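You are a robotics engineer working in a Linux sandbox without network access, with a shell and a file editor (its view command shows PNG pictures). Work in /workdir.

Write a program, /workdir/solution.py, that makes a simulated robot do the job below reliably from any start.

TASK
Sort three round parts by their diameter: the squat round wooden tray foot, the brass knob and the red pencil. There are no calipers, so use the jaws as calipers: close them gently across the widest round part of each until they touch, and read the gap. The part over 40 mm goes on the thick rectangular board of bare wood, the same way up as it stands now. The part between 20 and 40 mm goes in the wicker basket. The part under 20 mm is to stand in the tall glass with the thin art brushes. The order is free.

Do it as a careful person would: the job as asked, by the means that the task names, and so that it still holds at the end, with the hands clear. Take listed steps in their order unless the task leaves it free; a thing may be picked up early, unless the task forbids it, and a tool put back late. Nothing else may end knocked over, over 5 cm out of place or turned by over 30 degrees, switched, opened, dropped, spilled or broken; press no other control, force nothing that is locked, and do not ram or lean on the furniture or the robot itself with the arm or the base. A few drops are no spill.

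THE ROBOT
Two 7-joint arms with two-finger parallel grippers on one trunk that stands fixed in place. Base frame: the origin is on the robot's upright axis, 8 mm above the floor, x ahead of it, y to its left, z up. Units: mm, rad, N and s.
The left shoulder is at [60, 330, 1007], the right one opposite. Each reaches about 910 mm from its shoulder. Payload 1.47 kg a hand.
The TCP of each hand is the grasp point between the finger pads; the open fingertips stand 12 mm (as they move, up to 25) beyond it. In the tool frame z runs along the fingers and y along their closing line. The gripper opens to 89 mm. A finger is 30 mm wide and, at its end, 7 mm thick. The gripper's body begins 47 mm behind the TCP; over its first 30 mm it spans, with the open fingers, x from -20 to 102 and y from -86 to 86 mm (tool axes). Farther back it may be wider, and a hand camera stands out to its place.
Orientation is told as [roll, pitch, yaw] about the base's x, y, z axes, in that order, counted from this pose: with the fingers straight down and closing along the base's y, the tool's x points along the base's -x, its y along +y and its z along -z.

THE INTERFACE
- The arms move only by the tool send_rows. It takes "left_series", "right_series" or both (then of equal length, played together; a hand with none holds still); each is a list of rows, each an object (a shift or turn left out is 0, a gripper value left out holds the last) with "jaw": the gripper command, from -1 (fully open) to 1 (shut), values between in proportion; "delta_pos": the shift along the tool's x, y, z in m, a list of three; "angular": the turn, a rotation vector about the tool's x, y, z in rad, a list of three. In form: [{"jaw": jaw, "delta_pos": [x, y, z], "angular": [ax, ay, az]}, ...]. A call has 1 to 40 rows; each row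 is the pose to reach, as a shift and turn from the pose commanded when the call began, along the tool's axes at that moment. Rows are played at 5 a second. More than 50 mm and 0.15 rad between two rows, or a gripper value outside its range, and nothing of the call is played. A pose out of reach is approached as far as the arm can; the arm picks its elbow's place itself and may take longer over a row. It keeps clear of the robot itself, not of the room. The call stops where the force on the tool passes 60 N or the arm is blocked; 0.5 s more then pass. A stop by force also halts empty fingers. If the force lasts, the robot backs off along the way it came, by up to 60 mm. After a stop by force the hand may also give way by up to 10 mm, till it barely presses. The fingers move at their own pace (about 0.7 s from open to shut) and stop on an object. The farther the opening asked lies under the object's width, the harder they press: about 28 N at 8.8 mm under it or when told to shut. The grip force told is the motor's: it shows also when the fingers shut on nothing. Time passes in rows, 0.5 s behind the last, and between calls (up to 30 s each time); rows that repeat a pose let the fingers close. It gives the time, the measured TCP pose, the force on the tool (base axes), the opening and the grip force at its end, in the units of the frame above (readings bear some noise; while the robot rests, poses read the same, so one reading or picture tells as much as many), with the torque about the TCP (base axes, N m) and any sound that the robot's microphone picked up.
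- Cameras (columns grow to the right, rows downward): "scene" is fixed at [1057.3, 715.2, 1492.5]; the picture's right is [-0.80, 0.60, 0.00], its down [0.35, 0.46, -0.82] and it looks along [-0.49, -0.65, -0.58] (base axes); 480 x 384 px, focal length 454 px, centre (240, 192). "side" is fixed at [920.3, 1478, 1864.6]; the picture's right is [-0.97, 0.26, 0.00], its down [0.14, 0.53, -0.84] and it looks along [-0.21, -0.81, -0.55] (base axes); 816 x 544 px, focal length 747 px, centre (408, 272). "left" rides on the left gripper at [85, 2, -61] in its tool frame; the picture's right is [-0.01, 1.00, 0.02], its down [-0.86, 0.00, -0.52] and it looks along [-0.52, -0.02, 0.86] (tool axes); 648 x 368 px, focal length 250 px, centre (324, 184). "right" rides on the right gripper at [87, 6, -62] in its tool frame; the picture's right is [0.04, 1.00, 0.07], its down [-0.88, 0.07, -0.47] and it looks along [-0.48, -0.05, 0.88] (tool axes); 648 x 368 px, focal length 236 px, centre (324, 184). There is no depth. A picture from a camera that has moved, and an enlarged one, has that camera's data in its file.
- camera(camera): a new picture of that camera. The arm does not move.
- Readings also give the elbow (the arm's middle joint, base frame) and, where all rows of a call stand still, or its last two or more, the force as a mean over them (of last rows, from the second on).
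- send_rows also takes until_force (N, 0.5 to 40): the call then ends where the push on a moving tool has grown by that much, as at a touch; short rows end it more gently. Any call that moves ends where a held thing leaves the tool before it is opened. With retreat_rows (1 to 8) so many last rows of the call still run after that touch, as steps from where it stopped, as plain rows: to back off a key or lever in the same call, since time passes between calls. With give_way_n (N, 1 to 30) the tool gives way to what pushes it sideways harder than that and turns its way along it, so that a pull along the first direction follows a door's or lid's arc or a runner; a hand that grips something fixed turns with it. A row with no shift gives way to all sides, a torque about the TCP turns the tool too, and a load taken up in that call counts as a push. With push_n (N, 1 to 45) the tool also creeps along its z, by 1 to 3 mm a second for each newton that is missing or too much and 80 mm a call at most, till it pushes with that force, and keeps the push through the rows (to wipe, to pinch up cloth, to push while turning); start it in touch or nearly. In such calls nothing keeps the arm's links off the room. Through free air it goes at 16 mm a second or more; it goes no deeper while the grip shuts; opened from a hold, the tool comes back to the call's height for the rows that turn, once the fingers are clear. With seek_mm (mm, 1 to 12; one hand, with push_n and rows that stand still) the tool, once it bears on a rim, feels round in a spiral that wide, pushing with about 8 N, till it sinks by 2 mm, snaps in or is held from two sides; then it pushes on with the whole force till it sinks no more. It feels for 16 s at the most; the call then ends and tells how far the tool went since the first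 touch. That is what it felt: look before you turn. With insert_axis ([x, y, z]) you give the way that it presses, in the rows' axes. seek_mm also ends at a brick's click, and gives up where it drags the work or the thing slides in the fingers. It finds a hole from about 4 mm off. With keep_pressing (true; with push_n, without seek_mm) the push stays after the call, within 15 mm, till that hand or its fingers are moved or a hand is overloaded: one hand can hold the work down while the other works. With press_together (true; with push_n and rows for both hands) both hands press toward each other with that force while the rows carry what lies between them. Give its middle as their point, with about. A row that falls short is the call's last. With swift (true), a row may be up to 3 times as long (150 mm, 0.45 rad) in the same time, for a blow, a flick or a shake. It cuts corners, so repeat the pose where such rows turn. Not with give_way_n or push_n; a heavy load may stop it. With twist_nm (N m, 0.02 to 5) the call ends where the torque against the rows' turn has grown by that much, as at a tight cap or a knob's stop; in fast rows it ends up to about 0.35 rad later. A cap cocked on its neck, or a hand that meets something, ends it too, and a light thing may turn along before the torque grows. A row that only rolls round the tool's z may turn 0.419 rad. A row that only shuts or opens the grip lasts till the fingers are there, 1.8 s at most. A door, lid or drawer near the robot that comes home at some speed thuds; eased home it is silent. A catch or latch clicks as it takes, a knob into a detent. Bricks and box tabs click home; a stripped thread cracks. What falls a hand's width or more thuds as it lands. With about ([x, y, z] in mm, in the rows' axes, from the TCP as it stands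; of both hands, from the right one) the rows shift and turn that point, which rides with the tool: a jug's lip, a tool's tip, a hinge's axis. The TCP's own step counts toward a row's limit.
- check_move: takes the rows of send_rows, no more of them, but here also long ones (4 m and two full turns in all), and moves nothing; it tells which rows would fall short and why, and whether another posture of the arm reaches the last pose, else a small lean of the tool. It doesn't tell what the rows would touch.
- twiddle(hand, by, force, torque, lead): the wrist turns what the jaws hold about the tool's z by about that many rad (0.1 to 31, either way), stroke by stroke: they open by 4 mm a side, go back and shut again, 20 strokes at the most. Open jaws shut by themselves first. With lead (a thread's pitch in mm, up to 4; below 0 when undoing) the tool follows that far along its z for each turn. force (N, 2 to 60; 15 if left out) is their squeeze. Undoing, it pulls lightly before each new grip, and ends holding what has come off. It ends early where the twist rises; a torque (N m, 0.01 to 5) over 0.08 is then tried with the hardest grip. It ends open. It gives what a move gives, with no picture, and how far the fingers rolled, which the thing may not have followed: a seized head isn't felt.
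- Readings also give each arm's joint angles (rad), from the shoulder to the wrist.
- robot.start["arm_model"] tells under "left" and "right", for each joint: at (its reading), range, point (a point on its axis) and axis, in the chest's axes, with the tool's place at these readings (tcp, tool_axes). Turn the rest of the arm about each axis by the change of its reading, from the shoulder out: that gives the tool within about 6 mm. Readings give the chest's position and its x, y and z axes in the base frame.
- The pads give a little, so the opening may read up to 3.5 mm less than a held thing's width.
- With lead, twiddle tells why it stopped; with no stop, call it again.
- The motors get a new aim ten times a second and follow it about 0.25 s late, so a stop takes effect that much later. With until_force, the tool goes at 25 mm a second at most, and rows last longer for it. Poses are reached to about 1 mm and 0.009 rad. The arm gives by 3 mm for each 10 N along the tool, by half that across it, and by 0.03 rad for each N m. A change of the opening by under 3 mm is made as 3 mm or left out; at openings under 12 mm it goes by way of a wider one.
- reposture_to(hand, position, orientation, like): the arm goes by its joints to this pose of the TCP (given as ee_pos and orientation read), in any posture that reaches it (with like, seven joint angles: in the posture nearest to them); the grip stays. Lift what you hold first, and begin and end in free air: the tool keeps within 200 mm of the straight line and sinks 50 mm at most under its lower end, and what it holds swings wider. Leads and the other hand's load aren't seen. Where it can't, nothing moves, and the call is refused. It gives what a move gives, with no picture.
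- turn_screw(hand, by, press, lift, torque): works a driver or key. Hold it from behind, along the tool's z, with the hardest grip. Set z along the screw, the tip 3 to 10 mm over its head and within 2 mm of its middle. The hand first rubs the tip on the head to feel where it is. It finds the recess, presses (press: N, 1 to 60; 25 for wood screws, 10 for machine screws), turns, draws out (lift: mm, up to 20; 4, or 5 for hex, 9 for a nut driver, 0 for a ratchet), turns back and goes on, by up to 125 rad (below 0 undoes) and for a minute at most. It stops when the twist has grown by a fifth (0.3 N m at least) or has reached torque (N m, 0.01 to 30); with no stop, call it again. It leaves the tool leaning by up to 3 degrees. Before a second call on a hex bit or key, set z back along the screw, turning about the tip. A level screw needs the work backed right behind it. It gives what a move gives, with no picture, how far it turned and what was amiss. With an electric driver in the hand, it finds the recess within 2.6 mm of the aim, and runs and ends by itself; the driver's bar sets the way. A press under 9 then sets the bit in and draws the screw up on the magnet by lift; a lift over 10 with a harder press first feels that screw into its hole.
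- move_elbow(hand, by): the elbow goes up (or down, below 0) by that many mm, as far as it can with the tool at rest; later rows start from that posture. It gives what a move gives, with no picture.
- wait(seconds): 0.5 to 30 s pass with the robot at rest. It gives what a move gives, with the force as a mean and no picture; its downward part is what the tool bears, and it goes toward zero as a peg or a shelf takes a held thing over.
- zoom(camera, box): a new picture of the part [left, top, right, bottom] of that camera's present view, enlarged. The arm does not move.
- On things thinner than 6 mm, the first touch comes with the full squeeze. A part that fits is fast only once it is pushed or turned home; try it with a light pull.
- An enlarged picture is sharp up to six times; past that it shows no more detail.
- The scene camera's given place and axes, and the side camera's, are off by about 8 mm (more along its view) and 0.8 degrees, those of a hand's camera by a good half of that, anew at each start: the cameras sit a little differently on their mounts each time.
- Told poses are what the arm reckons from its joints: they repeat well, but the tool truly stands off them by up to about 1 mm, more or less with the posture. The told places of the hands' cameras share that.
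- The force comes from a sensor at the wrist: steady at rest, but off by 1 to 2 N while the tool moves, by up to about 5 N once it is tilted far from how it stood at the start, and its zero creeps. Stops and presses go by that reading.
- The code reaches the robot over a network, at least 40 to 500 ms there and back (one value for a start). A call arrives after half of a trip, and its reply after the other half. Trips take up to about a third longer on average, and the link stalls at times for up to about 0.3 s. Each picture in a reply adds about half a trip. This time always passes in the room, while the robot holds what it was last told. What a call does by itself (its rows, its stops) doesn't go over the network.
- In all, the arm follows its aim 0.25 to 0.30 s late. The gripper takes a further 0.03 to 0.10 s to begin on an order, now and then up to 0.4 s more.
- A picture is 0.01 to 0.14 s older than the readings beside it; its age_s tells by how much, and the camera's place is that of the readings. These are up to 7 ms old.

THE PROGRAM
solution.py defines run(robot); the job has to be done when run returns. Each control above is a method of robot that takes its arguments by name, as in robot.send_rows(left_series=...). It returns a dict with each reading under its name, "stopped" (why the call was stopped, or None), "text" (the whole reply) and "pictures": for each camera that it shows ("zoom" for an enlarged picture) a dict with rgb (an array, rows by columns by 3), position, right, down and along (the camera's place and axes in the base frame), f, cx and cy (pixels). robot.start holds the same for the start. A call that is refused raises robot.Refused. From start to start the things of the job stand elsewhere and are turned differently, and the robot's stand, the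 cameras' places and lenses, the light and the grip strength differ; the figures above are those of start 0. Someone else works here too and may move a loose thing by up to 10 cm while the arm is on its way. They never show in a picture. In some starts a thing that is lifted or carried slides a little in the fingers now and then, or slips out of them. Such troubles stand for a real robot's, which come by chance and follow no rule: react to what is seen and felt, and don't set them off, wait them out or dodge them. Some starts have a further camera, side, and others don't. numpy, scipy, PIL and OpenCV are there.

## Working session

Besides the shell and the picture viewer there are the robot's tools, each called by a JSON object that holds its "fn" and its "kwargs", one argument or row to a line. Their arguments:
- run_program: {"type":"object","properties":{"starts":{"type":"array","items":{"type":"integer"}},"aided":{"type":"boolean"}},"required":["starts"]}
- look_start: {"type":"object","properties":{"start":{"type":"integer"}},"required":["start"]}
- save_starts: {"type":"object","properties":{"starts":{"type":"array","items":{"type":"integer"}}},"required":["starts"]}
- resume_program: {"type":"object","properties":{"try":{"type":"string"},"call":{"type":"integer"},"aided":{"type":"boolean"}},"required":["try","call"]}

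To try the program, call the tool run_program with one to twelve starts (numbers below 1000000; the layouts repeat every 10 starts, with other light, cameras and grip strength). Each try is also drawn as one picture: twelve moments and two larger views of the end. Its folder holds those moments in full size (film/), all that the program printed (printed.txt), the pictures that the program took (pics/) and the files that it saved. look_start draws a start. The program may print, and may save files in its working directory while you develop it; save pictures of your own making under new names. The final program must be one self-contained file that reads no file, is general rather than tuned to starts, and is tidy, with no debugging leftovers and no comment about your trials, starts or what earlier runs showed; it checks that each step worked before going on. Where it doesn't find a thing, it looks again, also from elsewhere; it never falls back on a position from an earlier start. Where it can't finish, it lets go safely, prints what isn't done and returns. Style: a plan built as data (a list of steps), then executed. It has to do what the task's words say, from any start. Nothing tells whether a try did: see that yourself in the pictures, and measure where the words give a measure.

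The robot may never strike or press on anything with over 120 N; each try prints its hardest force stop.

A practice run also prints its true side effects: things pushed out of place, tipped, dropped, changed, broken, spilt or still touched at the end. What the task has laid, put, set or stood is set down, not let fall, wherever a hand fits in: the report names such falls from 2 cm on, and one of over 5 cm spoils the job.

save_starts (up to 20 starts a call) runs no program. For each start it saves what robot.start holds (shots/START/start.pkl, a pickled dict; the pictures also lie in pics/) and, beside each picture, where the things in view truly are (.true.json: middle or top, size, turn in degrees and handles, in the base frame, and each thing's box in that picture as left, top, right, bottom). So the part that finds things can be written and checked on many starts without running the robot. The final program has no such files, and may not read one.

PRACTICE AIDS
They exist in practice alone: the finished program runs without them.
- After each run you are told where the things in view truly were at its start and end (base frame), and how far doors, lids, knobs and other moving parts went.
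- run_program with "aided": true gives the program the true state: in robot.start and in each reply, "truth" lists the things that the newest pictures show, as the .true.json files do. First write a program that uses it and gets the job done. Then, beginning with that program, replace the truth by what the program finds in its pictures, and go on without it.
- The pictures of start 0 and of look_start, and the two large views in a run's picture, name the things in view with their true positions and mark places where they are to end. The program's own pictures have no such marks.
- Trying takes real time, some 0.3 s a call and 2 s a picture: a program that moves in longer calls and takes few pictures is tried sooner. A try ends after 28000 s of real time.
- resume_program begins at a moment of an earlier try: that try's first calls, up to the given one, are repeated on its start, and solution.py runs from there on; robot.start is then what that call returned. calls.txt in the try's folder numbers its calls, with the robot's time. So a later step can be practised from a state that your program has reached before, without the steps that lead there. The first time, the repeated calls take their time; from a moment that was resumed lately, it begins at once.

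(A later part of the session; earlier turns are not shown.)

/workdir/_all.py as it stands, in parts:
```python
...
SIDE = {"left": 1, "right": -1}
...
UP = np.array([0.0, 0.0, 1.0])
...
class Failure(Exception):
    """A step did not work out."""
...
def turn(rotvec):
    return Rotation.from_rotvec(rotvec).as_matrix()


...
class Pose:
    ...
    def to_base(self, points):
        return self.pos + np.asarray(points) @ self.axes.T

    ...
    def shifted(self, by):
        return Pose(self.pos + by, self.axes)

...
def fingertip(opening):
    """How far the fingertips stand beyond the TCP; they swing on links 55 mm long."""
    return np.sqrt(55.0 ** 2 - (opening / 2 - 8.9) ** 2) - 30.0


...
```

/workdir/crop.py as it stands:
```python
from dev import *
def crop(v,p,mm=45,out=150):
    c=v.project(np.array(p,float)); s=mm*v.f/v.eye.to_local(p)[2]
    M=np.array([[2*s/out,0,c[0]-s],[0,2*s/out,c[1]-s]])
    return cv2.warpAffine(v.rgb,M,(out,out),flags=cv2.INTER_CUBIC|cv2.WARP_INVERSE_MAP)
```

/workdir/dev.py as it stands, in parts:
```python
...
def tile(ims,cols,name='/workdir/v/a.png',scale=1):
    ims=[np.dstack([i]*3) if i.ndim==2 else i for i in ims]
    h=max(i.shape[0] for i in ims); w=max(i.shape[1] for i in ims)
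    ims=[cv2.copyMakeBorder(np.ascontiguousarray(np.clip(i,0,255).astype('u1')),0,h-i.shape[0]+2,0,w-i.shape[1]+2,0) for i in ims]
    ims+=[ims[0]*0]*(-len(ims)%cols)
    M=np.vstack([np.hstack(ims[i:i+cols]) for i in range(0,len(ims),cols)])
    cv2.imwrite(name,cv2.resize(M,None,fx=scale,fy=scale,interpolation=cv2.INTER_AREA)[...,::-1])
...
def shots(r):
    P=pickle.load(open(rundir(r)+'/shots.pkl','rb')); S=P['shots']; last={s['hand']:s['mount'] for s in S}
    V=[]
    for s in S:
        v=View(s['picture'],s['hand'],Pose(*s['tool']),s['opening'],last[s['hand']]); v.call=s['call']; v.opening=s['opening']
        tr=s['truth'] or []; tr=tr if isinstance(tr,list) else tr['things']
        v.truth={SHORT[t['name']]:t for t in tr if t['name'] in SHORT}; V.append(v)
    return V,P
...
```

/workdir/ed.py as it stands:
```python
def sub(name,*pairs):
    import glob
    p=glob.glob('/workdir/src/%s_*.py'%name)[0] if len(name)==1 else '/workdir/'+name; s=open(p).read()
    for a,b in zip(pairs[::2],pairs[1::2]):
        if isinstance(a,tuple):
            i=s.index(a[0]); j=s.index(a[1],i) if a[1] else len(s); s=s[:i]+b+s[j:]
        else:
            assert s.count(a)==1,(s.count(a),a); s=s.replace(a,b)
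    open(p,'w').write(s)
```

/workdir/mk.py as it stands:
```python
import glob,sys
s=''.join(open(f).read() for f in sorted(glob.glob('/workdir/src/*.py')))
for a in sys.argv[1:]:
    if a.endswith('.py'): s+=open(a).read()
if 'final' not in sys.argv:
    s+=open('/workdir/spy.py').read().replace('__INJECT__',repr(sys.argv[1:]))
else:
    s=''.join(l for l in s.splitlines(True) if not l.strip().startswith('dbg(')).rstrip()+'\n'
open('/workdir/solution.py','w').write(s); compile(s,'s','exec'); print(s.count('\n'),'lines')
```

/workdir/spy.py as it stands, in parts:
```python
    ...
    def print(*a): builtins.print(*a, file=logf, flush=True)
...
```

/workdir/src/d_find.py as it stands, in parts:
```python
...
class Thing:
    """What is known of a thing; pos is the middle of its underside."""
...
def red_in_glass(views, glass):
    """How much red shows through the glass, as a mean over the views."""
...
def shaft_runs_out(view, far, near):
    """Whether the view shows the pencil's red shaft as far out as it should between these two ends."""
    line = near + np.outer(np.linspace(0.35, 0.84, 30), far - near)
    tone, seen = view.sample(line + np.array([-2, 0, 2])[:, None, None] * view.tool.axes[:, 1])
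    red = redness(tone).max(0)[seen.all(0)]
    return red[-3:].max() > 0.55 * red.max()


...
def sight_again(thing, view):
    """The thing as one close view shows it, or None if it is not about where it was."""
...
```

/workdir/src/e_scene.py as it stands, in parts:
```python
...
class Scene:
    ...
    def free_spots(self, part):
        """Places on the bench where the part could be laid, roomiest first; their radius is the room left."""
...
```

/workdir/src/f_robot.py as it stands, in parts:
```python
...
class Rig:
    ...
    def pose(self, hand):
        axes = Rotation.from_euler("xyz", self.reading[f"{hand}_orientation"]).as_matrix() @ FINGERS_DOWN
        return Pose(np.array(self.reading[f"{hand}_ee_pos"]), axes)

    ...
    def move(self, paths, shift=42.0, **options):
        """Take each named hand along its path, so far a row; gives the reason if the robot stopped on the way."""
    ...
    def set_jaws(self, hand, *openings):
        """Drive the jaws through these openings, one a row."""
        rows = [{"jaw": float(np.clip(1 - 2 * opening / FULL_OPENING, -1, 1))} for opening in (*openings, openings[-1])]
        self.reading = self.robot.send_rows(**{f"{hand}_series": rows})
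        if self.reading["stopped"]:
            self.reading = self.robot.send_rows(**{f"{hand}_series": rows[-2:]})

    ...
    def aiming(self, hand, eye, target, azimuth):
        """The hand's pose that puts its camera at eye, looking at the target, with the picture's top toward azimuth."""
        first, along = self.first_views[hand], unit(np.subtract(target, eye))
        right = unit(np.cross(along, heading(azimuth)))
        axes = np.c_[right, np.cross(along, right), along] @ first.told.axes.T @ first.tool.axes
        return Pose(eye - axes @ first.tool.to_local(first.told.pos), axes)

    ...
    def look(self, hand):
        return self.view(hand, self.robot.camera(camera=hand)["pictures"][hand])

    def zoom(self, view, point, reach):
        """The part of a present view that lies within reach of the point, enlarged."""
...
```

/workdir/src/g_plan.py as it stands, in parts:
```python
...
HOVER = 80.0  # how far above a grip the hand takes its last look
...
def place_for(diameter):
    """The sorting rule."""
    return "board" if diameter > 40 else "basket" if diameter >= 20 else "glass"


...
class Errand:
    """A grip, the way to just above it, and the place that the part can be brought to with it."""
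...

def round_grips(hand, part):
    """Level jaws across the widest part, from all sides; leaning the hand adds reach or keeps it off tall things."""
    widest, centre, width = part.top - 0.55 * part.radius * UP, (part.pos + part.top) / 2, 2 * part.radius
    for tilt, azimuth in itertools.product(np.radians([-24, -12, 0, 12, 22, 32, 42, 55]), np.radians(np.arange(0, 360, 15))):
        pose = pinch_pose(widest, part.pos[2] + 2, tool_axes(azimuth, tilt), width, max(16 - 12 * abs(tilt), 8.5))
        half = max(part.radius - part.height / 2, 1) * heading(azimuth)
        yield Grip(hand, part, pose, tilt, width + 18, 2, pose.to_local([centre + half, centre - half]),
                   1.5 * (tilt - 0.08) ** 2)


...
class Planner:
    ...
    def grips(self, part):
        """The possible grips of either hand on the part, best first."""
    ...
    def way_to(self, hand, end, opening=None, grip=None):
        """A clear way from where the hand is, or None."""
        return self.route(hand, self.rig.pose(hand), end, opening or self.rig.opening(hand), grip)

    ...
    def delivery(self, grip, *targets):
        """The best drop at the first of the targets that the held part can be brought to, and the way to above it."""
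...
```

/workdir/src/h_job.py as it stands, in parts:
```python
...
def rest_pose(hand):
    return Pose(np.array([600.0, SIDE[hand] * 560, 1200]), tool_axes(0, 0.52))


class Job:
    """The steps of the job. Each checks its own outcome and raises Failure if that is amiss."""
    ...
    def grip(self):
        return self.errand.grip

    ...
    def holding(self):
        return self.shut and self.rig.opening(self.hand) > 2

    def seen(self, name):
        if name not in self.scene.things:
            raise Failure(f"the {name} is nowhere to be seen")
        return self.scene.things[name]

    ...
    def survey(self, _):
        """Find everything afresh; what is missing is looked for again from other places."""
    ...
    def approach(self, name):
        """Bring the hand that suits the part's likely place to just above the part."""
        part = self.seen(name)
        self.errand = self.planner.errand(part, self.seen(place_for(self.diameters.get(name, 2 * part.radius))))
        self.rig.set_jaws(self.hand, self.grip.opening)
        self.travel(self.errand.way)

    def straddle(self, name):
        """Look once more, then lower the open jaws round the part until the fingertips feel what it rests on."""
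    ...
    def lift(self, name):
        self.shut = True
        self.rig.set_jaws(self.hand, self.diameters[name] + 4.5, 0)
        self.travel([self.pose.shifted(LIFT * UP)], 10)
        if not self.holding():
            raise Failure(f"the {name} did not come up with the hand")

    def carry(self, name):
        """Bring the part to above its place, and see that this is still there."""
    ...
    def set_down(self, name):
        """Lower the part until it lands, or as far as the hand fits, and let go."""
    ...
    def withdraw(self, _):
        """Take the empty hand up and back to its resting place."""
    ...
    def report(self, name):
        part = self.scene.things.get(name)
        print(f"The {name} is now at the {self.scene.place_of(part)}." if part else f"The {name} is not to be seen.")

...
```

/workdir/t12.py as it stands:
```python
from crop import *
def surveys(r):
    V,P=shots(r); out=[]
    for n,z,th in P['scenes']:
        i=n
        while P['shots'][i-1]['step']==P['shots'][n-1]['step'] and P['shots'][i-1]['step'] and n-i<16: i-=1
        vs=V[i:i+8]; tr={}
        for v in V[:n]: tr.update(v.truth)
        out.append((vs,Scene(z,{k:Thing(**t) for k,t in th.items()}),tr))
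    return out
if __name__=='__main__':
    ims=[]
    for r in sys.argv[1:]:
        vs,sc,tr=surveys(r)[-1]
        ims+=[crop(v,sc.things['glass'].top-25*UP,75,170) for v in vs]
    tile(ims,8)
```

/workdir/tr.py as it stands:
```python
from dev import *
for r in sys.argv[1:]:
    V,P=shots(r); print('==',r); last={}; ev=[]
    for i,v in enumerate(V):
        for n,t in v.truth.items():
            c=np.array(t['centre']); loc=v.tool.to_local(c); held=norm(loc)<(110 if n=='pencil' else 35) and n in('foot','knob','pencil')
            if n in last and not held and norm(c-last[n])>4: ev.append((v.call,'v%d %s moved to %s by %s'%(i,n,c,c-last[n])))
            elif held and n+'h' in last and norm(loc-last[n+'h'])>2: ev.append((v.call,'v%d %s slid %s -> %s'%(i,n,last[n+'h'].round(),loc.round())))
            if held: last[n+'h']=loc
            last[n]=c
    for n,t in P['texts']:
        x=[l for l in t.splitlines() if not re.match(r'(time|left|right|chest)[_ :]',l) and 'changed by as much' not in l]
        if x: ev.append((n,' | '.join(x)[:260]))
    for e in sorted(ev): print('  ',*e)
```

{"fn": "run_program", "kwargs": {
  "starts": [31,34,40,41,42,43,44,45,46,47,48,49],
  "aided": true
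}}

```text
start 31: the program ran to its end; ended at 466 s after 212 calls; force stops 0; side effects: none; picture: runs/011_start31/film.png
truly, at the start (base frame, mm): wooden tray foot middle [552.0, 27.0, 810.0], turned -101.0 degrees; sample board middle [799.0, 21.0, 806.0], turned -96.0 degrees; spare drawer knob middle [577.0, 86.0, 811.0], turned -139.0 degrees; wicker basket middle [611.0, -417.0, 846.0], turned -88.0 degrees; pencil middle [706.0, 141.0, 801.0], turned -85.0 degrees; tall glass middle [602.0, -166.0, 876.0], turned 145.0 degrees; art brush middle [581.0, -159.0, 930.0], turned 163.0 degrees; art brush middle [580.0, -171.0, 930.0], turned -165.0 degrees; art brush middle [591.0, -186.0, 930.0], turned -116.0 degrees; art brush middle [604.0, -186.0, 928.0], turned -121.0 degrees
truly, at the end (base frame, mm): wooden tray foot middle [799.0, 23.0, 828.0], turned -92.0 degrees; sample board middle [799.0, 21.0, 806.0], turned -96.0 degrees; spare drawer knob middle [614.0, -419.0, 818.0], turned 176.0 degrees; wicker basket middle [611.0, -417.0, 846.0], turned -88.0 degrees; pencil middle [591.0, -153.0, 901.0], turned -14.0 degrees; tall glass middle [602.0, -166.0, 876.0], turned 145.0 degrees
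'gauge': the jaws met nothing
All three parts are sorted.

start 34: the program ran to its end; ended at 953 s after 446 calls; force stops 0; side effects: none; picture: runs/011_start34/film.png
truly, at the start (base frame, mm): wooden tray foot middle [543.0, 33.0, 809.0], turned 151.0 degrees; sample board middle [768.0, 221.0, 805.0], turned -84.0 degrees; spare drawer knob middle [570.0, 199.0, 809.0], turned 160.0 degrees; wicker basket middle [695.0, -365.0, 842.0], turned -48.0 degrees; pencil middle [566.0, 325.0, 800.0], turned -14.0 degrees; tall glass middle [652.0, -47.0, 871.0], turned -180.0 degrees; art brush middle [632.0, -54.0, 923.0], turned -161.0 degrees; art brush middle [638.0, -64.0, 923.0], turned -130.0 degrees; art brush middle [655.0, -69.0, 923.0], turned -83.0 degrees; art brush middle [666.0, -62.0, 921.0], turned -86.0 degrees
truly, at the end (base frame, mm): wooden tray foot middle [770.0, 222.0, 827.0], turned 171.0 degrees; sample board middle [768.0, 221.0, 805.0], turned -84.0 degrees; spare drawer knob middle [695.0, -365.0, 816.0], turned 116.0 degrees; wicker basket middle [695.0, -365.0, 842.0], turned -48.0 degrees; pencil middle [680.0, 16.0, 800.0], turned -46.0 degrees; tall glass middle [652.0, -47.0, 871.0], turned -180.0 degrees; ink pad middle [796.0, 454.0, 804.0], turned -126.0 degrees
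'gauge': the jaws met nothing
'carry': stopped in row 5 (left hand): the held thing left the tool
'straddle': the foot is no longer where it was
'carry': stopped in row 12 (left hand): the held thing left the tool
'straddle': the foot is no longer where it was
'carry': the glass is no longer where it was
'carry': the glass is no longer where it was
'carry': the glass is no longer where it was
'carry': the glass is no longer where it was
Not done: sorting the pencil.

start 40: the program ran to its end; ended at 434 s after 197 calls; force stops 0; side effects: none; picture: runs/011_start40/film.png
truly, at the start (base frame, mm): wooden tray foot middle [629.0, 223.0, 795.0], turned -133.0 degrees; sample board middle [802.0, 234.0, 791.0], turned -86.0 degrees; spare drawer knob middle [560.0, 122.0, 796.0], turned -33.0 degrees; wicker basket middle [708.0, -203.0, 830.0], turned -176.0 degrees; pencil middle [547.0, 388.0, 786.0], turned 94.0 degrees; tall glass middle [669.0, 144.0, 853.0], turned -107.0 degrees
truly, at the end (base frame, mm): wooden tray foot middle [802.0, 234.0, 813.0], turned -144.0 degrees; sample board middle [802.0, 234.0, 791.0], turned -86.0 degrees; spare drawer knob middle [709.0, -201.0, 804.0], turned -59.0 degrees; wicker basket middle [708.0, -203.0, 830.0], turned -176.0 degrees; pencil middle [660.0, 153.0, 877.0], turned -163.0 degrees; tall glass middle [669.0, 144.0, 853.0], turned -107.0 degrees
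'carry': stopped in row 5 (left hand): the held thing left the tool
All three parts are sorted.

start 41: the program ran to its end; ended at 329 s after 161 calls; force stops 0; side effects: none; picture: runs/011_start41/film.png
truly, at the start (base frame, mm): wooden tray foot middle [552.0, 27.0, 810.0], turned -101.0 degrees; sample board middle [799.0, 21.0, 806.0], turned -96.0 degrees; spare drawer knob middle [577.0, 86.0, 811.0], turned -139.0 degrees; wicker basket middle [611.0, -417.0, 846.0], turned -88.0 degrees; pencil middle [706.0, 141.0, 801.0], turned -85.0 degrees; tall glass middle [602.0, -166.0, 876.0], turned 145.0 degrees; art brush middle [580.0, -171.0, 930.0], turned -165.0 degrees; art brush middle [581.0, -159.0, 930.0], turned 163.0 degrees; art brush middle [591.0, -186.0, 930.0], turned -116.0 degrees; art brush middle [604.0, -186.0, 928.0], turned -121.0 degrees
truly, at the end (base frame, mm): wooden tray foot middle [799.0, 22.0, 828.0], turned -31.0 degrees; sample board middle [799.0, 21.0, 806.0], turned -96.0 degrees; spare drawer knob middle [613.0, -418.0, 818.0], turned 175.0 degrees; wicker basket middle [611.0, -417.0, 846.0], turned -88.0 degrees; pencil middle [614.0, -160.0, 902.0], turned -88.0 degrees; tall glass middle [602.0, -166.0, 876.0], turned 145.0 degrees
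All three parts are sorted.

start 42: the program ran to its end; ended at 345 s after 160 calls; force stops 0; side effects: none; picture: runs/011_start42/film.png
truly, at the start (base frame, mm): wooden tray foot middle [516.0, -83.0, 804.0], turned -105.0 degrees; sample board middle [762.0, 69.0, 800.0], turned -94.0 degrees; spare drawer knob middle [523.0, 74.0, 805.0], turned -40.0 degrees; wicker basket middle [580.0, -378.0, 838.0], turned -82.0 degrees; pencil middle [725.0, 226.0, 795.0], turned -1.0 degrees; tall glass middle [642.0, 107.0, 871.0], turned -68.0 degrees; art brush middle [656.0, 90.0, 926.0], turned -50.0 degrees
truly, at the end (base frame, mm): wooden tray foot middle [744.0, 59.0, 822.0], turned -94.0 degrees; sample board middle [762.0, 69.0, 800.0], turned -94.0 degrees; spare drawer knob middle [580.0, -380.0, 812.0], turned -55.0 degrees; wicker basket middle [580.0, -378.0, 838.0], turned -82.0 degrees; pencil middle [638.0, 114.0, 893.0], turned -117.0 degrees; tall glass middle [642.0, 107.0, 871.0], turned -68.0 degrees
All three parts are sorted.

start 43: the program ran to its end; ended at 353 s after 154 calls; force stops 0; side effects: none; picture: runs/011_start43/film.png
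truly, at the start (base frame, mm): wooden tray foot middle [558.0, 94.0, 797.0], turned 29.0 degrees; sample board middle [780.0, 102.0, 793.0], turned -89.0 degrees; spare drawer knob middle [642.0, 29.0, 798.0], turned -165.0 degrees; wicker basket middle [677.0, -346.0, 827.0], turned 87.0 degrees; pencil middle [539.0, 326.0, 788.0], turned 109.0 degrees; tall glass middle [659.0, 145.0, 860.0], turned -43.0 degrees; art brush middle [659.0, 165.0, 910.0], turned 51.0 degrees; art brush middle [672.0, 163.0, 912.0], turned 55.0 degrees; art brush middle [678.0, 136.0, 912.0], turned -24.0 degrees; art brush middle [681.0, 148.0, 912.0], turned 8.0 degrees
truly, at the end (base frame, mm): wooden tray foot middle [780.0, 103.0, 815.0], turned 76.0 degrees; sample board middle [780.0, 102.0, 793.0], turned -89.0 degrees; spare drawer knob middle [678.0, -347.0, 805.0], turned 165.0 degrees; wicker basket middle [677.0, -346.0, 827.0], turned 87.0 degrees; pencil middle [668.0, 133.0, 884.0], turned -24.0 degrees; tall glass middle [659.0, 145.0, 860.0], turned -43.0 degrees
All three parts are sorted.

start 44: the program ran to its end; ended at 733 s after 404 calls; force stops 0; side effects: none; picture: runs/011_start44/film.png
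truly, at the start (base frame, mm): wooden tray foot middle [543.0, 33.0, 809.0], turned 151.0 degrees; sample board middle [768.0, 221.0, 805.0], turned -84.0 degrees; spare drawer knob middle [570.0, 199.0, 809.0], turned 160.0 degrees; wicker basket middle [695.0, -365.0, 842.0], turned -48.0 degrees; pencil middle [566.0, 325.0, 800.0], turned -14.0 degrees; tall glass middle [652.0, -47.0, 871.0], turned -180.0 degrees; art brush middle [632.0, -54.0, 923.0], turned -161.0 degrees; art brush middle [638.0, -64.0, 923.0], turned -130.0 degrees; art brush middle [655.0, -69.0, 923.0], turned -83.0 degrees; art brush middle [666.0, -62.0, 921.0], turned -86.0 degrees
truly, at the end (base frame, mm): wooden tray foot middle [767.0, 221.0, 827.0], turned -176.0 degrees; sample board middle [768.0, 221.0, 805.0], turned -84.0 degrees; spare drawer knob middle [697.0, -366.0, 816.0], turned -95.0 degrees; wicker basket middle [695.0, -365.0, 842.0], turned -48.0 degrees; pencil middle [658.0, -47.0, 892.0], turned 142.0 degrees; tall glass middle [652.0, -47.0, 871.0], turned -180.0 degrees; ink pad middle [796.0, 454.0, 804.0], turned -126.0 degrees
truly, parts that move: dryer fan turns from 0 (shut) to 360 (open) degrees: -0 at the start, -0 to -0 on the way, -0 at the end
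'gauge': the jaws met nothing
'carry': stopped in row 10 (right hand): the held thing left the tool
'approach': the knob is nowhere to be seen
'approach': the knob is nowhere to be seen
'approach': the knob is nowhere to be seen
'approach': the knob is nowhere to be seen
Not done: sorting the knob.

start 45: the program ran to its end; ended at 398 s after 153 calls; force stops 0; side effects: none; picture: runs/011_start45/film.png
truly, at the start (base frame, mm): wooden tray foot middle [526.0, 41.0, 802.0], turned 6.0 degrees; sample board middle [774.0, 79.0, 798.0], turned -91.0 degrees; spare drawer knob middle [531.0, 141.0, 802.0], turned -166.0 degrees; wicker basket middle [660.0, -320.0, 833.0], turned -91.0 degrees; pencil middle [606.0, 303.0, 793.0], turned 26.0 degrees; tall glass middle [555.0, -105.0, 864.0], turned 174.0 degrees; art brush middle [534.0, -109.0, 915.0], turned -168.0 degrees; art brush middle [539.0, -120.0, 915.0], turned -136.0 degrees; art brush middle [556.0, -127.0, 915.0], turned -88.0 degrees; art brush middle [567.0, -121.0, 913.0], turned -91.0 degrees
truly, at the end (base frame, mm): wooden tray foot middle [774.0, 79.0, 821.0], turned 21.0 degrees; sample board middle [774.0, 79.0, 798.0], turned -91.0 degrees; spare drawer knob middle [659.0, -320.0, 809.0], turned 149.0 degrees; wicker basket middle [660.0, -320.0, 833.0], turned -91.0 degrees; pencil middle [553.0, -94.0, 886.0], turned -46.0 degrees; tall glass middle [555.0, -105.0, 864.0], turned 174.0 degrees
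All three parts are sorted.

start 46: the program ran to its end; ended at 552 s after 234 calls; force stops 0; side effects: none; picture: runs/011_start46/film.png
truly, at the start (base frame, mm): wooden tray foot middle [595.0, 184.0, 800.0], turned 168.0 degrees; sample board middle [828.0, 89.0, 796.0], turned -96.0 degrees; spare drawer knob middle [676.0, 88.0, 800.0], turned 67.0 degrees; wicker basket middle [642.0, -465.0, 836.0], turned 2.0 degrees; pencil middle [758.0, 355.0, 791.0], turned -168.0 degrees; tall glass middle [577.0, 56.0, 865.0], turned -96.0 degrees; art brush middle [581.0, 34.0, 918.0], turned -78.0 degrees; art brush middle [592.0, 39.0, 918.0], turned -46.0 degrees; art brush middle [600.0, 56.0, 918.0], turned 2.0 degrees; art brush middle [593.0, 68.0, 916.0], turned -2.0 degrees
truly, at the end (base frame, mm): wooden tray foot middle [825.0, 90.0, 818.0], turned 163.0 degrees; sample board middle [828.0, 89.0, 796.0], turned -96.0 degrees; spare drawer knob middle [642.0, -465.0, 808.0], turned -40.0 degrees; wicker basket middle [642.0, -465.0, 836.0], turned 2.0 degrees; pencil middle [577.0, 66.0, 887.0], turned 29.0 degrees; tall glass middle [577.0, 56.0, 865.0], turned -96.0 degrees
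'gauge': the jaws met nothing
All three parts are sorted.

start 47: the program ran to its end; ended at 491 s after 194 calls; force stops 0; side effects: none; picture: runs/011_start47/film.png
truly, at the start (base frame, mm): wooden tray foot middle [615.0, 125.0, 793.0], turned -170.0 degrees; sample board middle [761.0, 177.0, 789.0], turned -89.0 degrees; spare drawer knob middle [524.0, 196.0, 795.0], turned -98.0 degrees; wicker basket middle [672.0, -302.0, 823.0], turned -174.0 degrees; pencil middle [659.0, 300.0, 784.0], turned 82.0 degrees; tall glass middle [651.0, -8.0, 857.0], turned 74.0 degrees; art brush middle [629.0, -4.0, 909.0], turned 171.0 degrees; art brush middle [633.0, -17.0, 907.0], turned 168.0 degrees; art brush middle [639.0, 11.0, 909.0], turned 124.0 degrees; art brush middle [651.0, 14.0, 909.0], turned 93.0 degrees
truly, at the end (base frame, mm): wooden tray foot middle [761.0, 178.0, 811.0], turned -168.0 degrees; sample board middle [761.0, 177.0, 789.0], turned -89.0 degrees; spare drawer knob middle [672.0, -301.0, 801.0], turned -142.0 degrees; wicker basket middle [672.0, -302.0, 823.0], turned -174.0 degrees; pencil middle [651.0, -22.0, 880.0], turned 58.0 degrees; tall glass middle [651.0, -8.0, 857.0], turned 74.0 degrees
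All three parts are sorted.

start 48: the program ran to its end; ended at 403 s after 153 calls; force stops 0; side effects: none; picture: runs/011_start48/film.png
truly, at the start (base frame, mm): wooden tray foot middle [656.0, 49.0, 796.0], turned 103.0 degrees; sample board middle [795.0, 235.0, 792.0], turned 83.0 degrees; spare drawer knob middle [569.0, 182.0, 796.0], turned -57.0 degrees; wicker basket middle [727.0, -367.0, 827.0], turned 91.0 degrees; pencil middle [615.0, 253.0, 787.0], turned -11.0 degrees; tall glass middle [579.0, -40.0, 863.0], turned 70.0 degrees; art brush middle [567.0, -20.0, 918.0], turned 121.0 degrees; art brush middle [556.0, -35.0, 918.0], turned 168.0 degrees; art brush middle [580.0, -17.0, 919.0], turned 89.0 degrees; art brush middle [560.0, -48.0, 917.0], turned 164.0 degrees
truly, at the end (base frame, mm): wooden tray foot middle [795.0, 237.0, 814.0], turned 126.0 degrees; sample board middle [795.0, 235.0, 792.0], turned 83.0 degrees; spare drawer knob middle [727.0, -367.0, 803.0], turned -101.0 degrees; wicker basket middle [727.0, -367.0, 827.0], turned 91.0 degrees; pencil middle [577.0, -46.0, 885.0], turned 30.0 degrees; tall glass middle [579.0, -40.0, 863.0], turned 70.0 degrees
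All three parts are sorted.

start 49: the program ran to its end; ended at 336 s after 161 calls; force stops 0; side effects: none; picture: runs/011_start49/film.png
truly, at the start (base frame, mm): wooden tray foot middle [736.0, 50.0, 798.0], turned -84.0 degrees; sample board middle [838.0, 36.0, 794.0], turned -97.0 degrees; spare drawer knob middle [669.0, 143.0, 799.0], turned -151.0 degrees; wicker basket middle [634.0, -461.0, 830.0], turned -21.0 degrees; pencil middle [688.0, 265.0, 789.0], turned 0.0 degrees; tall glass middle [692.0, -97.0, 865.0], turned -161.0 degrees; art brush middle [674.0, -110.0, 920.0], turned -143.0 degrees
truly, at the end (base frame, mm): wooden tray foot middle [835.0, 36.0, 816.0], turned -105.0 degrees; sample board middle [838.0, 36.0, 794.0], turned -97.0 degrees; spare drawer knob middle [634.0, -460.0, 806.0], turned 164.0 degrees; wicker basket middle [634.0, -461.0, 830.0], turned -21.0 degrees; pencil middle [701.0, -92.0, 887.0], turned 146.0 degrees; tall glass middle [692.0, -97.0, 865.0], turned -161.0 degrees
All three parts are sorted.
```

```bash
cd /workdir && grep "watch\|again foot" runs/011_start34/log.txt; grep -h watch runs/011_*/log.txt | cut -c1-11 | tr '\n' ' '; python tr.py s34 s44 s40| grep -v slid | cut -c1-150; grep "^  knob\|STEP.*knob\|Trouble" runs/011_start44/log.txt | head -40; grep -c check runs/011_*/log.txt; cat > t15.py <<'EOF'
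from t12 import *
V,P=shots('s34'); ims=[]
I=[i for i,s in enumerate(P['shots']) if s['step']==('carry','pencil')]; ims.append(V[I[-1]].rgb)
I=[i for i,s in enumerate(P['shots']) if s['step']==('straddle','foot')]; ims+=[V[i].rgb for i in I[1:]]
vs,sc,tr=surveys('s44')[-1]; print(tr['knob'])
c=[crop(v,tr['knob']['centre'],45,162) for v in vs]; ims.append(np.vstack([np.hstack(c[:4]),np.hstack(c[4:])]))
vs,sc,tr=surveys('s44')[2]; print(tr['knob'])
c=[crop(v,tr['knob']['centre'],45,162) for v in vs]; ims.append(np.vstack([np.hstack(c[:4]),np.hstack(c[4:])]))
tile(ims,2)
EOF
python t15.py
```

```text
again foot score 0.29 [-0.9 -1.1  0. ] r 21.0 23.1 L 0 0
again foot score 0.24 [ 3.3 -0.6  0. ] r 21.0 22.0 L 0 0
again foot score 0.17 [ 2.3 -0.   0. ] r 21.0 22.5 L 0 0
watch 0.14223533223784918
again foot score 0.36 [ 0.9 -2.4  0. ] r 21.0 22.6 L 0 0
watch 0.14783520552665547
watch 0.17575117397874696
watch 0.14712190474304015
watch 0.517 watch 0.142 watch 0.147 watch 0.175 watch 0.147 watch 0.564 watch 0.512 watch 0.967 watch 0.483 watch 0.663 watch 0.660 watch 0.719 watch 1.046 watch 2.062 watch 0.417 == s34
   53 v11 foot moved to [566. -40. 809.] by [ 23. -73.   0.]
   103 v21 knob moved to [ 695. -365.  816.] by [   2.    0. -132.]
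   132 stopped in row 5 (left hand): the held thing left the tool; the commanded pose is now the measured one
   139 v30 pencil moved to [559. 274. 800.] by [ -7. -51.   0.]
   187 stopped in row 12 (left hand): the held thing left the tool; the commanded pose is now the measured one
   194 v48 pencil moved to [613. 120. 800.] by [  54. -154.    0.]
   259 v69 pencil moved to [680.  19. 800.] by [  26.   60. -264.]
   313 v79 foot moved to [770. 222. 827.] by [  0.   0. -34.]
   353 v91 pencil moved to [679.  19. 800.] by [  24.   61. -263.]
   394 v103 pencil moved to [680.  18. 800.] by [  24.   56. -263.]
   434 v115 pencil moved to [680.  16. 800.] by [  25.   61. -264.]
== s44
   54 v11 foot moved to [556. -50. 809.] by [ 13. -83.   0.]
   94 stopped in row 10 (right hand): the held thing left the tool; the commanded pose is now the measured one
   101 v20 knob moved to [680.  65. 809.] by [ 110. -134.    0.]
   157 v40 pencil moved to [658. -47. 892.] by [   4.   -7. -172.]
   202 stopped in row 3 (left hand): the held thing left the tool; the commanded pose is now the measured one
   220 v58 foot moved to [767. 221. 827.] by [  0.   0. -34.]
   296 v92 knob moved to [ 697. -366.  816.] by [   2.    0. -126.]
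== s40
   53 v12 foot moved to [802. 234. 813.] by [ -1.   0. -34.]
   103 v22 knob moved to [ 709. -201.  804.] by [   0.    0. -129.]
   136 stopped in row 5 (left hand): the held thing left the tool; the commanded pose is now the measured one
   143 v31 pencil moved to [579. 362. 786.] by [ 32. -26.   0.]
   185 v43 pencil moved to [660. 153. 877.] by [  -4.   -1. -159.]
  knob [570.1 197.8 796. ] r16.7 h26.1 L0 y0 s0.61 
Trouble at step 'gauge': the jaws met nothing
  knob [569.9 198.  796. ] r16.7 h25.8 L0 y0 s0.58 
STEP approach knob
STEP straddle knob
STEP gauge knob
STEP lift knob
STEP carry knob
Trouble at step 'carry': stopped in row 10 (right hand): the held thing left the tool; the commanded pose is now the measured one
STEP put_aside knob
STEP withdraw knob
STEP survey knob
  knob [680.   63.7 796. ] r16.6 h14.0 L0 y0 s0.49
STEP report knob
STEP approach knob
Trouble at step 'approach': the knob is nowhere to be seen
STEP put_aside knob
STEP withdraw knob
STEP survey knob
  knob [679.9  63.8 796. ] r16.7 h14.6 L0 y0 s0.47
STEP report knob
STEP approach knob
STEP straddle knob
STEP gauge knob
STEP lift knob
STEP carry knob
STEP set_down knob
STEP withdraw knob
STEP survey knob
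STEP report knob
STEP approach knob
Trouble at step 'approach': the knob is nowhere to be seen
STEP put_aside knob
STEP withdraw knob
STEP survey knob
STEP report knob
STEP approach knob
Trouble at step 'approach': the knob is nowhere to be seen
STEP put_aside knob
STEP withdraw knob
runs/011_start31/log.txt:7
runs/011_start34/log.txt:8
runs/011_start40/log.txt:5
runs/011_start41/log.txt:0
runs/011_start42/log.txt:0
runs/011_start43/log.txt:1
runs/011_start44/log.txt:0
runs/011_start45/log.txt:0
runs/011_start46/log.txt:0
runs/011_start47/log.txt:1
runs/011_start48/log.txt:0
runs/011_start49/log.txt:3
{'name': 'spare drawer knob', 'centre': [697.0, -366.0, 816.0], 'size': [32.0, 32.0, 26.0], 'yaw': -95.0, 'tilt': 180, 'foot_top_z': [803.0, 829.0]}
{'name': 'spare drawer knob', 'centre': [680.0, 65.0, 809.0], 'size': [32.0, 32.0, 26.0], 'yaw': -106.0, 'tilt': 180, 'foot_top_z': [796.0, 822.0]}
```

View /workdir/v/a.png

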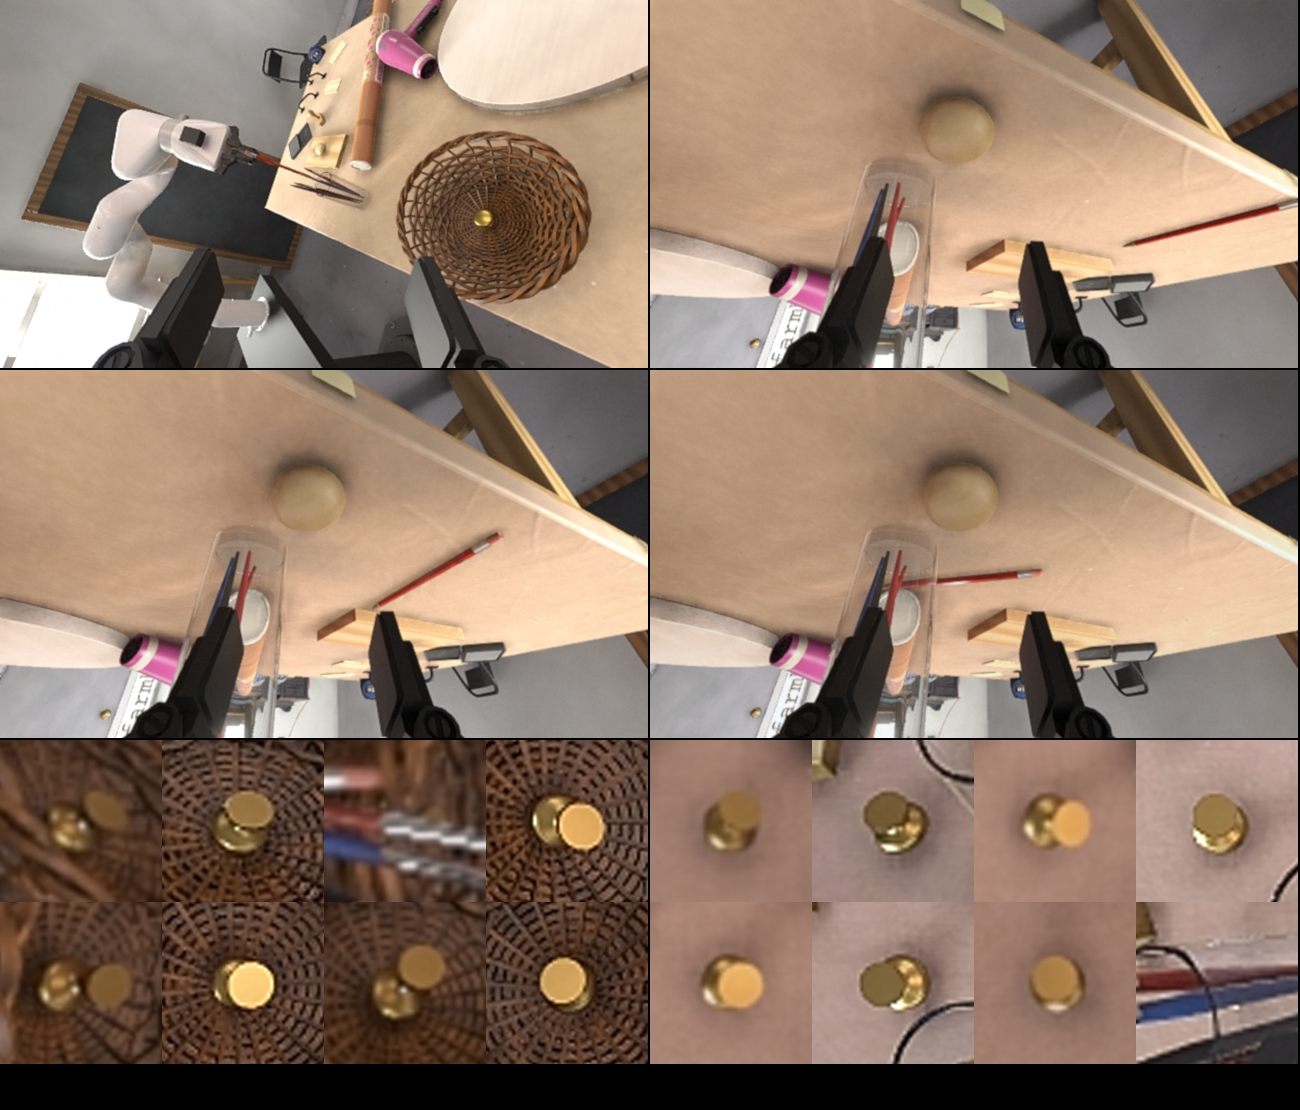

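```bash
cd /workdir && python - <<'EOF'
from ed import sub
sub('h',"        self.diameters = {}\n","        self.diameters, self.doubts = {}, set()\n",
"    def travel(self",'''    def expect(self, fine, doubt):
        """Break off on a doubt. One picture can mislead, so the same doubt right after a fresh survey is overruled."""
        if fine:
            self.doubts.discard(doubt)
        elif doubt not in self.doubts:
            self.doubts.add(doubt)
            raise Failure(doubt)

    def travel(self''',
("        if not part:\n            raise Failure(f\"the {name} is no longer","        leeway ="),'''        self.expect(part, f"the {name} is not to be seen where it was")
        if part:
            grip.follow(part)
''',"fingertip(2 * part.radius) - fingertip","fingertip(2 * grip.part.radius) - fingertip",
("        if abs(gap - looks) > 2","        self.diameters[name] = gap"),'''        self.expect(abs(gap - looks) < 2 + 0.2 * looks and place_for(gap) == place_for(looks),
                    f"the jaws do not seem to be across the widest part of the {name}")
''',
("        elif target.name != \"bench\" and not","        if not self.holding()"),'''        elif target.name != "bench":
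            self.expect(sight_again(target, self.rig.look(self.hand)), f"the {target.name} is not to be seen where it was")
''',
("        if not shaft_runs_out","    def set_down"),'''        self.expect(shaft_runs_out(self.rig.look(self.hand), *self.pose.to_base(self.grip.spine)),
                    "the pencil has shifted in the fingers")
        eye = rest_pose(watcher).to_base((85, 0, -60))
        self.rig.move({watcher: [self.rig.aiming(watcher, eye, glass.top, -0.6 * SIDE[watcher])]})
        view = self.rig.zoom(self.rig.look(watcher), glass.top, 150)
        dbg("watch", red_in_glass([view], glass) / self.scene.red_of_brushes)
        self.expect(red_in_glass([view], glass) > 0.2 * self.scene.red_of_brushes or sight_again(glass, view),
                    "the glass is not to be seen where it was")

''',
'''        """Set a part that is still in the hand down on the nearest free spot."""
''','''        """Note the grip that failed, and set a part that is still in the hand down on the nearest free spot."""
        if self.errand:
            self.planner.failed_grips.append(self.grip)
''')
sub('g',"    def is_like(self",'''    def follow(self, part):
        """Shift and turn the grip to where the part is now seen."""
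        spin = turn((part.yaw - self.part.yaw) * UP)
        self.pose = Pose(part.pos + spin @ (self.pose.pos - self.part.pos), spin @ self.pose.axes)
        self.part = replace(self.part, pos=part.pos, yaw=part.yaw)

    def is_like(self''')
EOF
cat > exp2.py <<'EOF'

def run(robot):
    job = Job(robot)
    job.survey(None); n = "knob"
    allg = round_grips
    for where in ("bench", "basket"):
        globals()['round_grips'] = lambda h, p: (g for g in allg(h, p) if g.tilt < -0.3)
        if n not in job.scene.things:
            t = [t for t in robot.camera(camera="scene")["truth"] if "knob" in t["name"]][0]
            job.scene.things[n] = Thing(n, np.r_[t["centre"][:2], job.scene.z], 17, 24)
        p = job.scene.things[n]; job.diameters[n] = 34; job.doubts.add("the knob is not to be seen where it was")
        if where == "bench":
            g = job.planner.grips(p)[0]
            job.errand = Errand(g, None, None, 0); job.rig.set_jaws(g.hand, g.opening)
            job.travel(job.planner.way_to(g.hand, g.pose.shifted(HOVER * UP)))
            job.straddle(n); job.lift(n); g.tilt = 1.0
            job.drop, way = job.planner.delivery(g, *sorted(job.scene.free_spots(p), key=lambda s: abs(s.pos[1]) - 3 * s.radius))
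            job.travel(way); job.set_down(n)
        else:
            globals()['round_grips'] = allg
            job.approach(n); job.straddle(n); job.lift(n); job.carry(n); job.set_down(n)
        job.withdraw(n); job.survey(n); job.report(n)
        print("found" if n in job.scene.things else "missed", [(t["centre"], t["tilt"]) for t in robot.camera(camera="scene")["truth"] if "knob" in t["name"]])
EOF
python mk.py exp2.py; grep -h check runs/011_*/log.txt | cut -c1-150 | sed 's/row [0-9, ]* (/(/' | head -30
```

```text
1545 lines
    130 check left hand would fall short: (row 25: joint 7 at its end (1 is at the shoulder); short by 2.0 mm and 0.471 rad; anothe
    131 check left hand would fall short: (row 26: joint 7 at its end (1 is at the shoulder); short by 2.0 mm and 0.419 rad; another po
    132 check left hand would fall short: (row 25: joint 7 at its end (1 is at the shoulder); short by 2.0 mm and 0.471 rad; anothe
    133 check left hand would fall short: (row 26: joint 7 at its end (1 is at the shoulder); short by 2.0 mm and 0.419 rad; another po
    135 check left hand would fall short: (row 26: joint 7 at its end (1 is at the shoulder); short by 1.0 mm and 0.209 rad; another postur
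    136 check left hand would fall short: (row 26: joint 7 at its end (1 is at the shoulder); short by 1.0 mm and 0.209 rad; another postur
    137 check left hand would fall short: (row 26: joint 7 at its end (1 is at the shoulder); short by 1.0 mm and 0.209 rad; another postur
    293 check left hand would fall short: (row 18: joint 7 at its end (1 is at the shoulder); short
    294 check left hand would fall short: (row 18: joint 7 at its end (1 is at the shoulder); short by 
    295 check left hand would fall short: (row 18: joint 7 at its end (1 is at the shoulder); s
    296 check left hand would fall short: (row 18: joint 7 at its end (1 is at the shoulder); short by 
    297 check left hand would fall short: (row 18: joint 7 at its end (1 is at the shoulder); short
    298 check left hand would fall short: (row 18: joint 7 at its end (1 is at the shoulder); short by 4.0 mm a
    299 check left hand would fall short: (row 18: joint 7 at its end (1 is at the shoulder); s
    300 check left hand would fall short: (row 18: joint 7 at its end (1 is at the shoulder); short by 4.0 mm a
    132 check left hand would fall short: (row 25: the arm is stretched; short by 16.0 mm and 4.102 rad; another posture of the arm reaches the
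    133 check left hand would fall short: (row 24: the arm is stretched; short by 14.0 mm and 3.962 rad; another posture of the arm reaches the
    134 check left hand would fall short: (row 22: the arm is stretched; short by 7.0 m
    167 check left hand would fall short: (row 25: joint 7 at its end (1 is at the shoulder); short by 2.0 mm and 0.436 rad; an
    168 check left hand would fall short: (row 24: joint 7 at its end (1 is at the shoulder); short by 1.0 mm and 0.471 rad; anothe
    125 check left hand would fall short: (row 25: joint 7 at its end (1 is at the shoulder); short by 1.0 mm and 0.297 rad; another postur
    134 check left hand would fall short: (row 20: joint 7 at its end (1 is at the shoulder); short by 2.0 mm and 1.344
    129 check left hand would fall short: (row 9: joint 7 at its end (1 is at the should
    130 check left hand would fall short: (row 10: joint 7 at its end (1 is at the shoulder
    131 check left hand would fall short: (row 9: joint 7 at its end (1 is at the should
```

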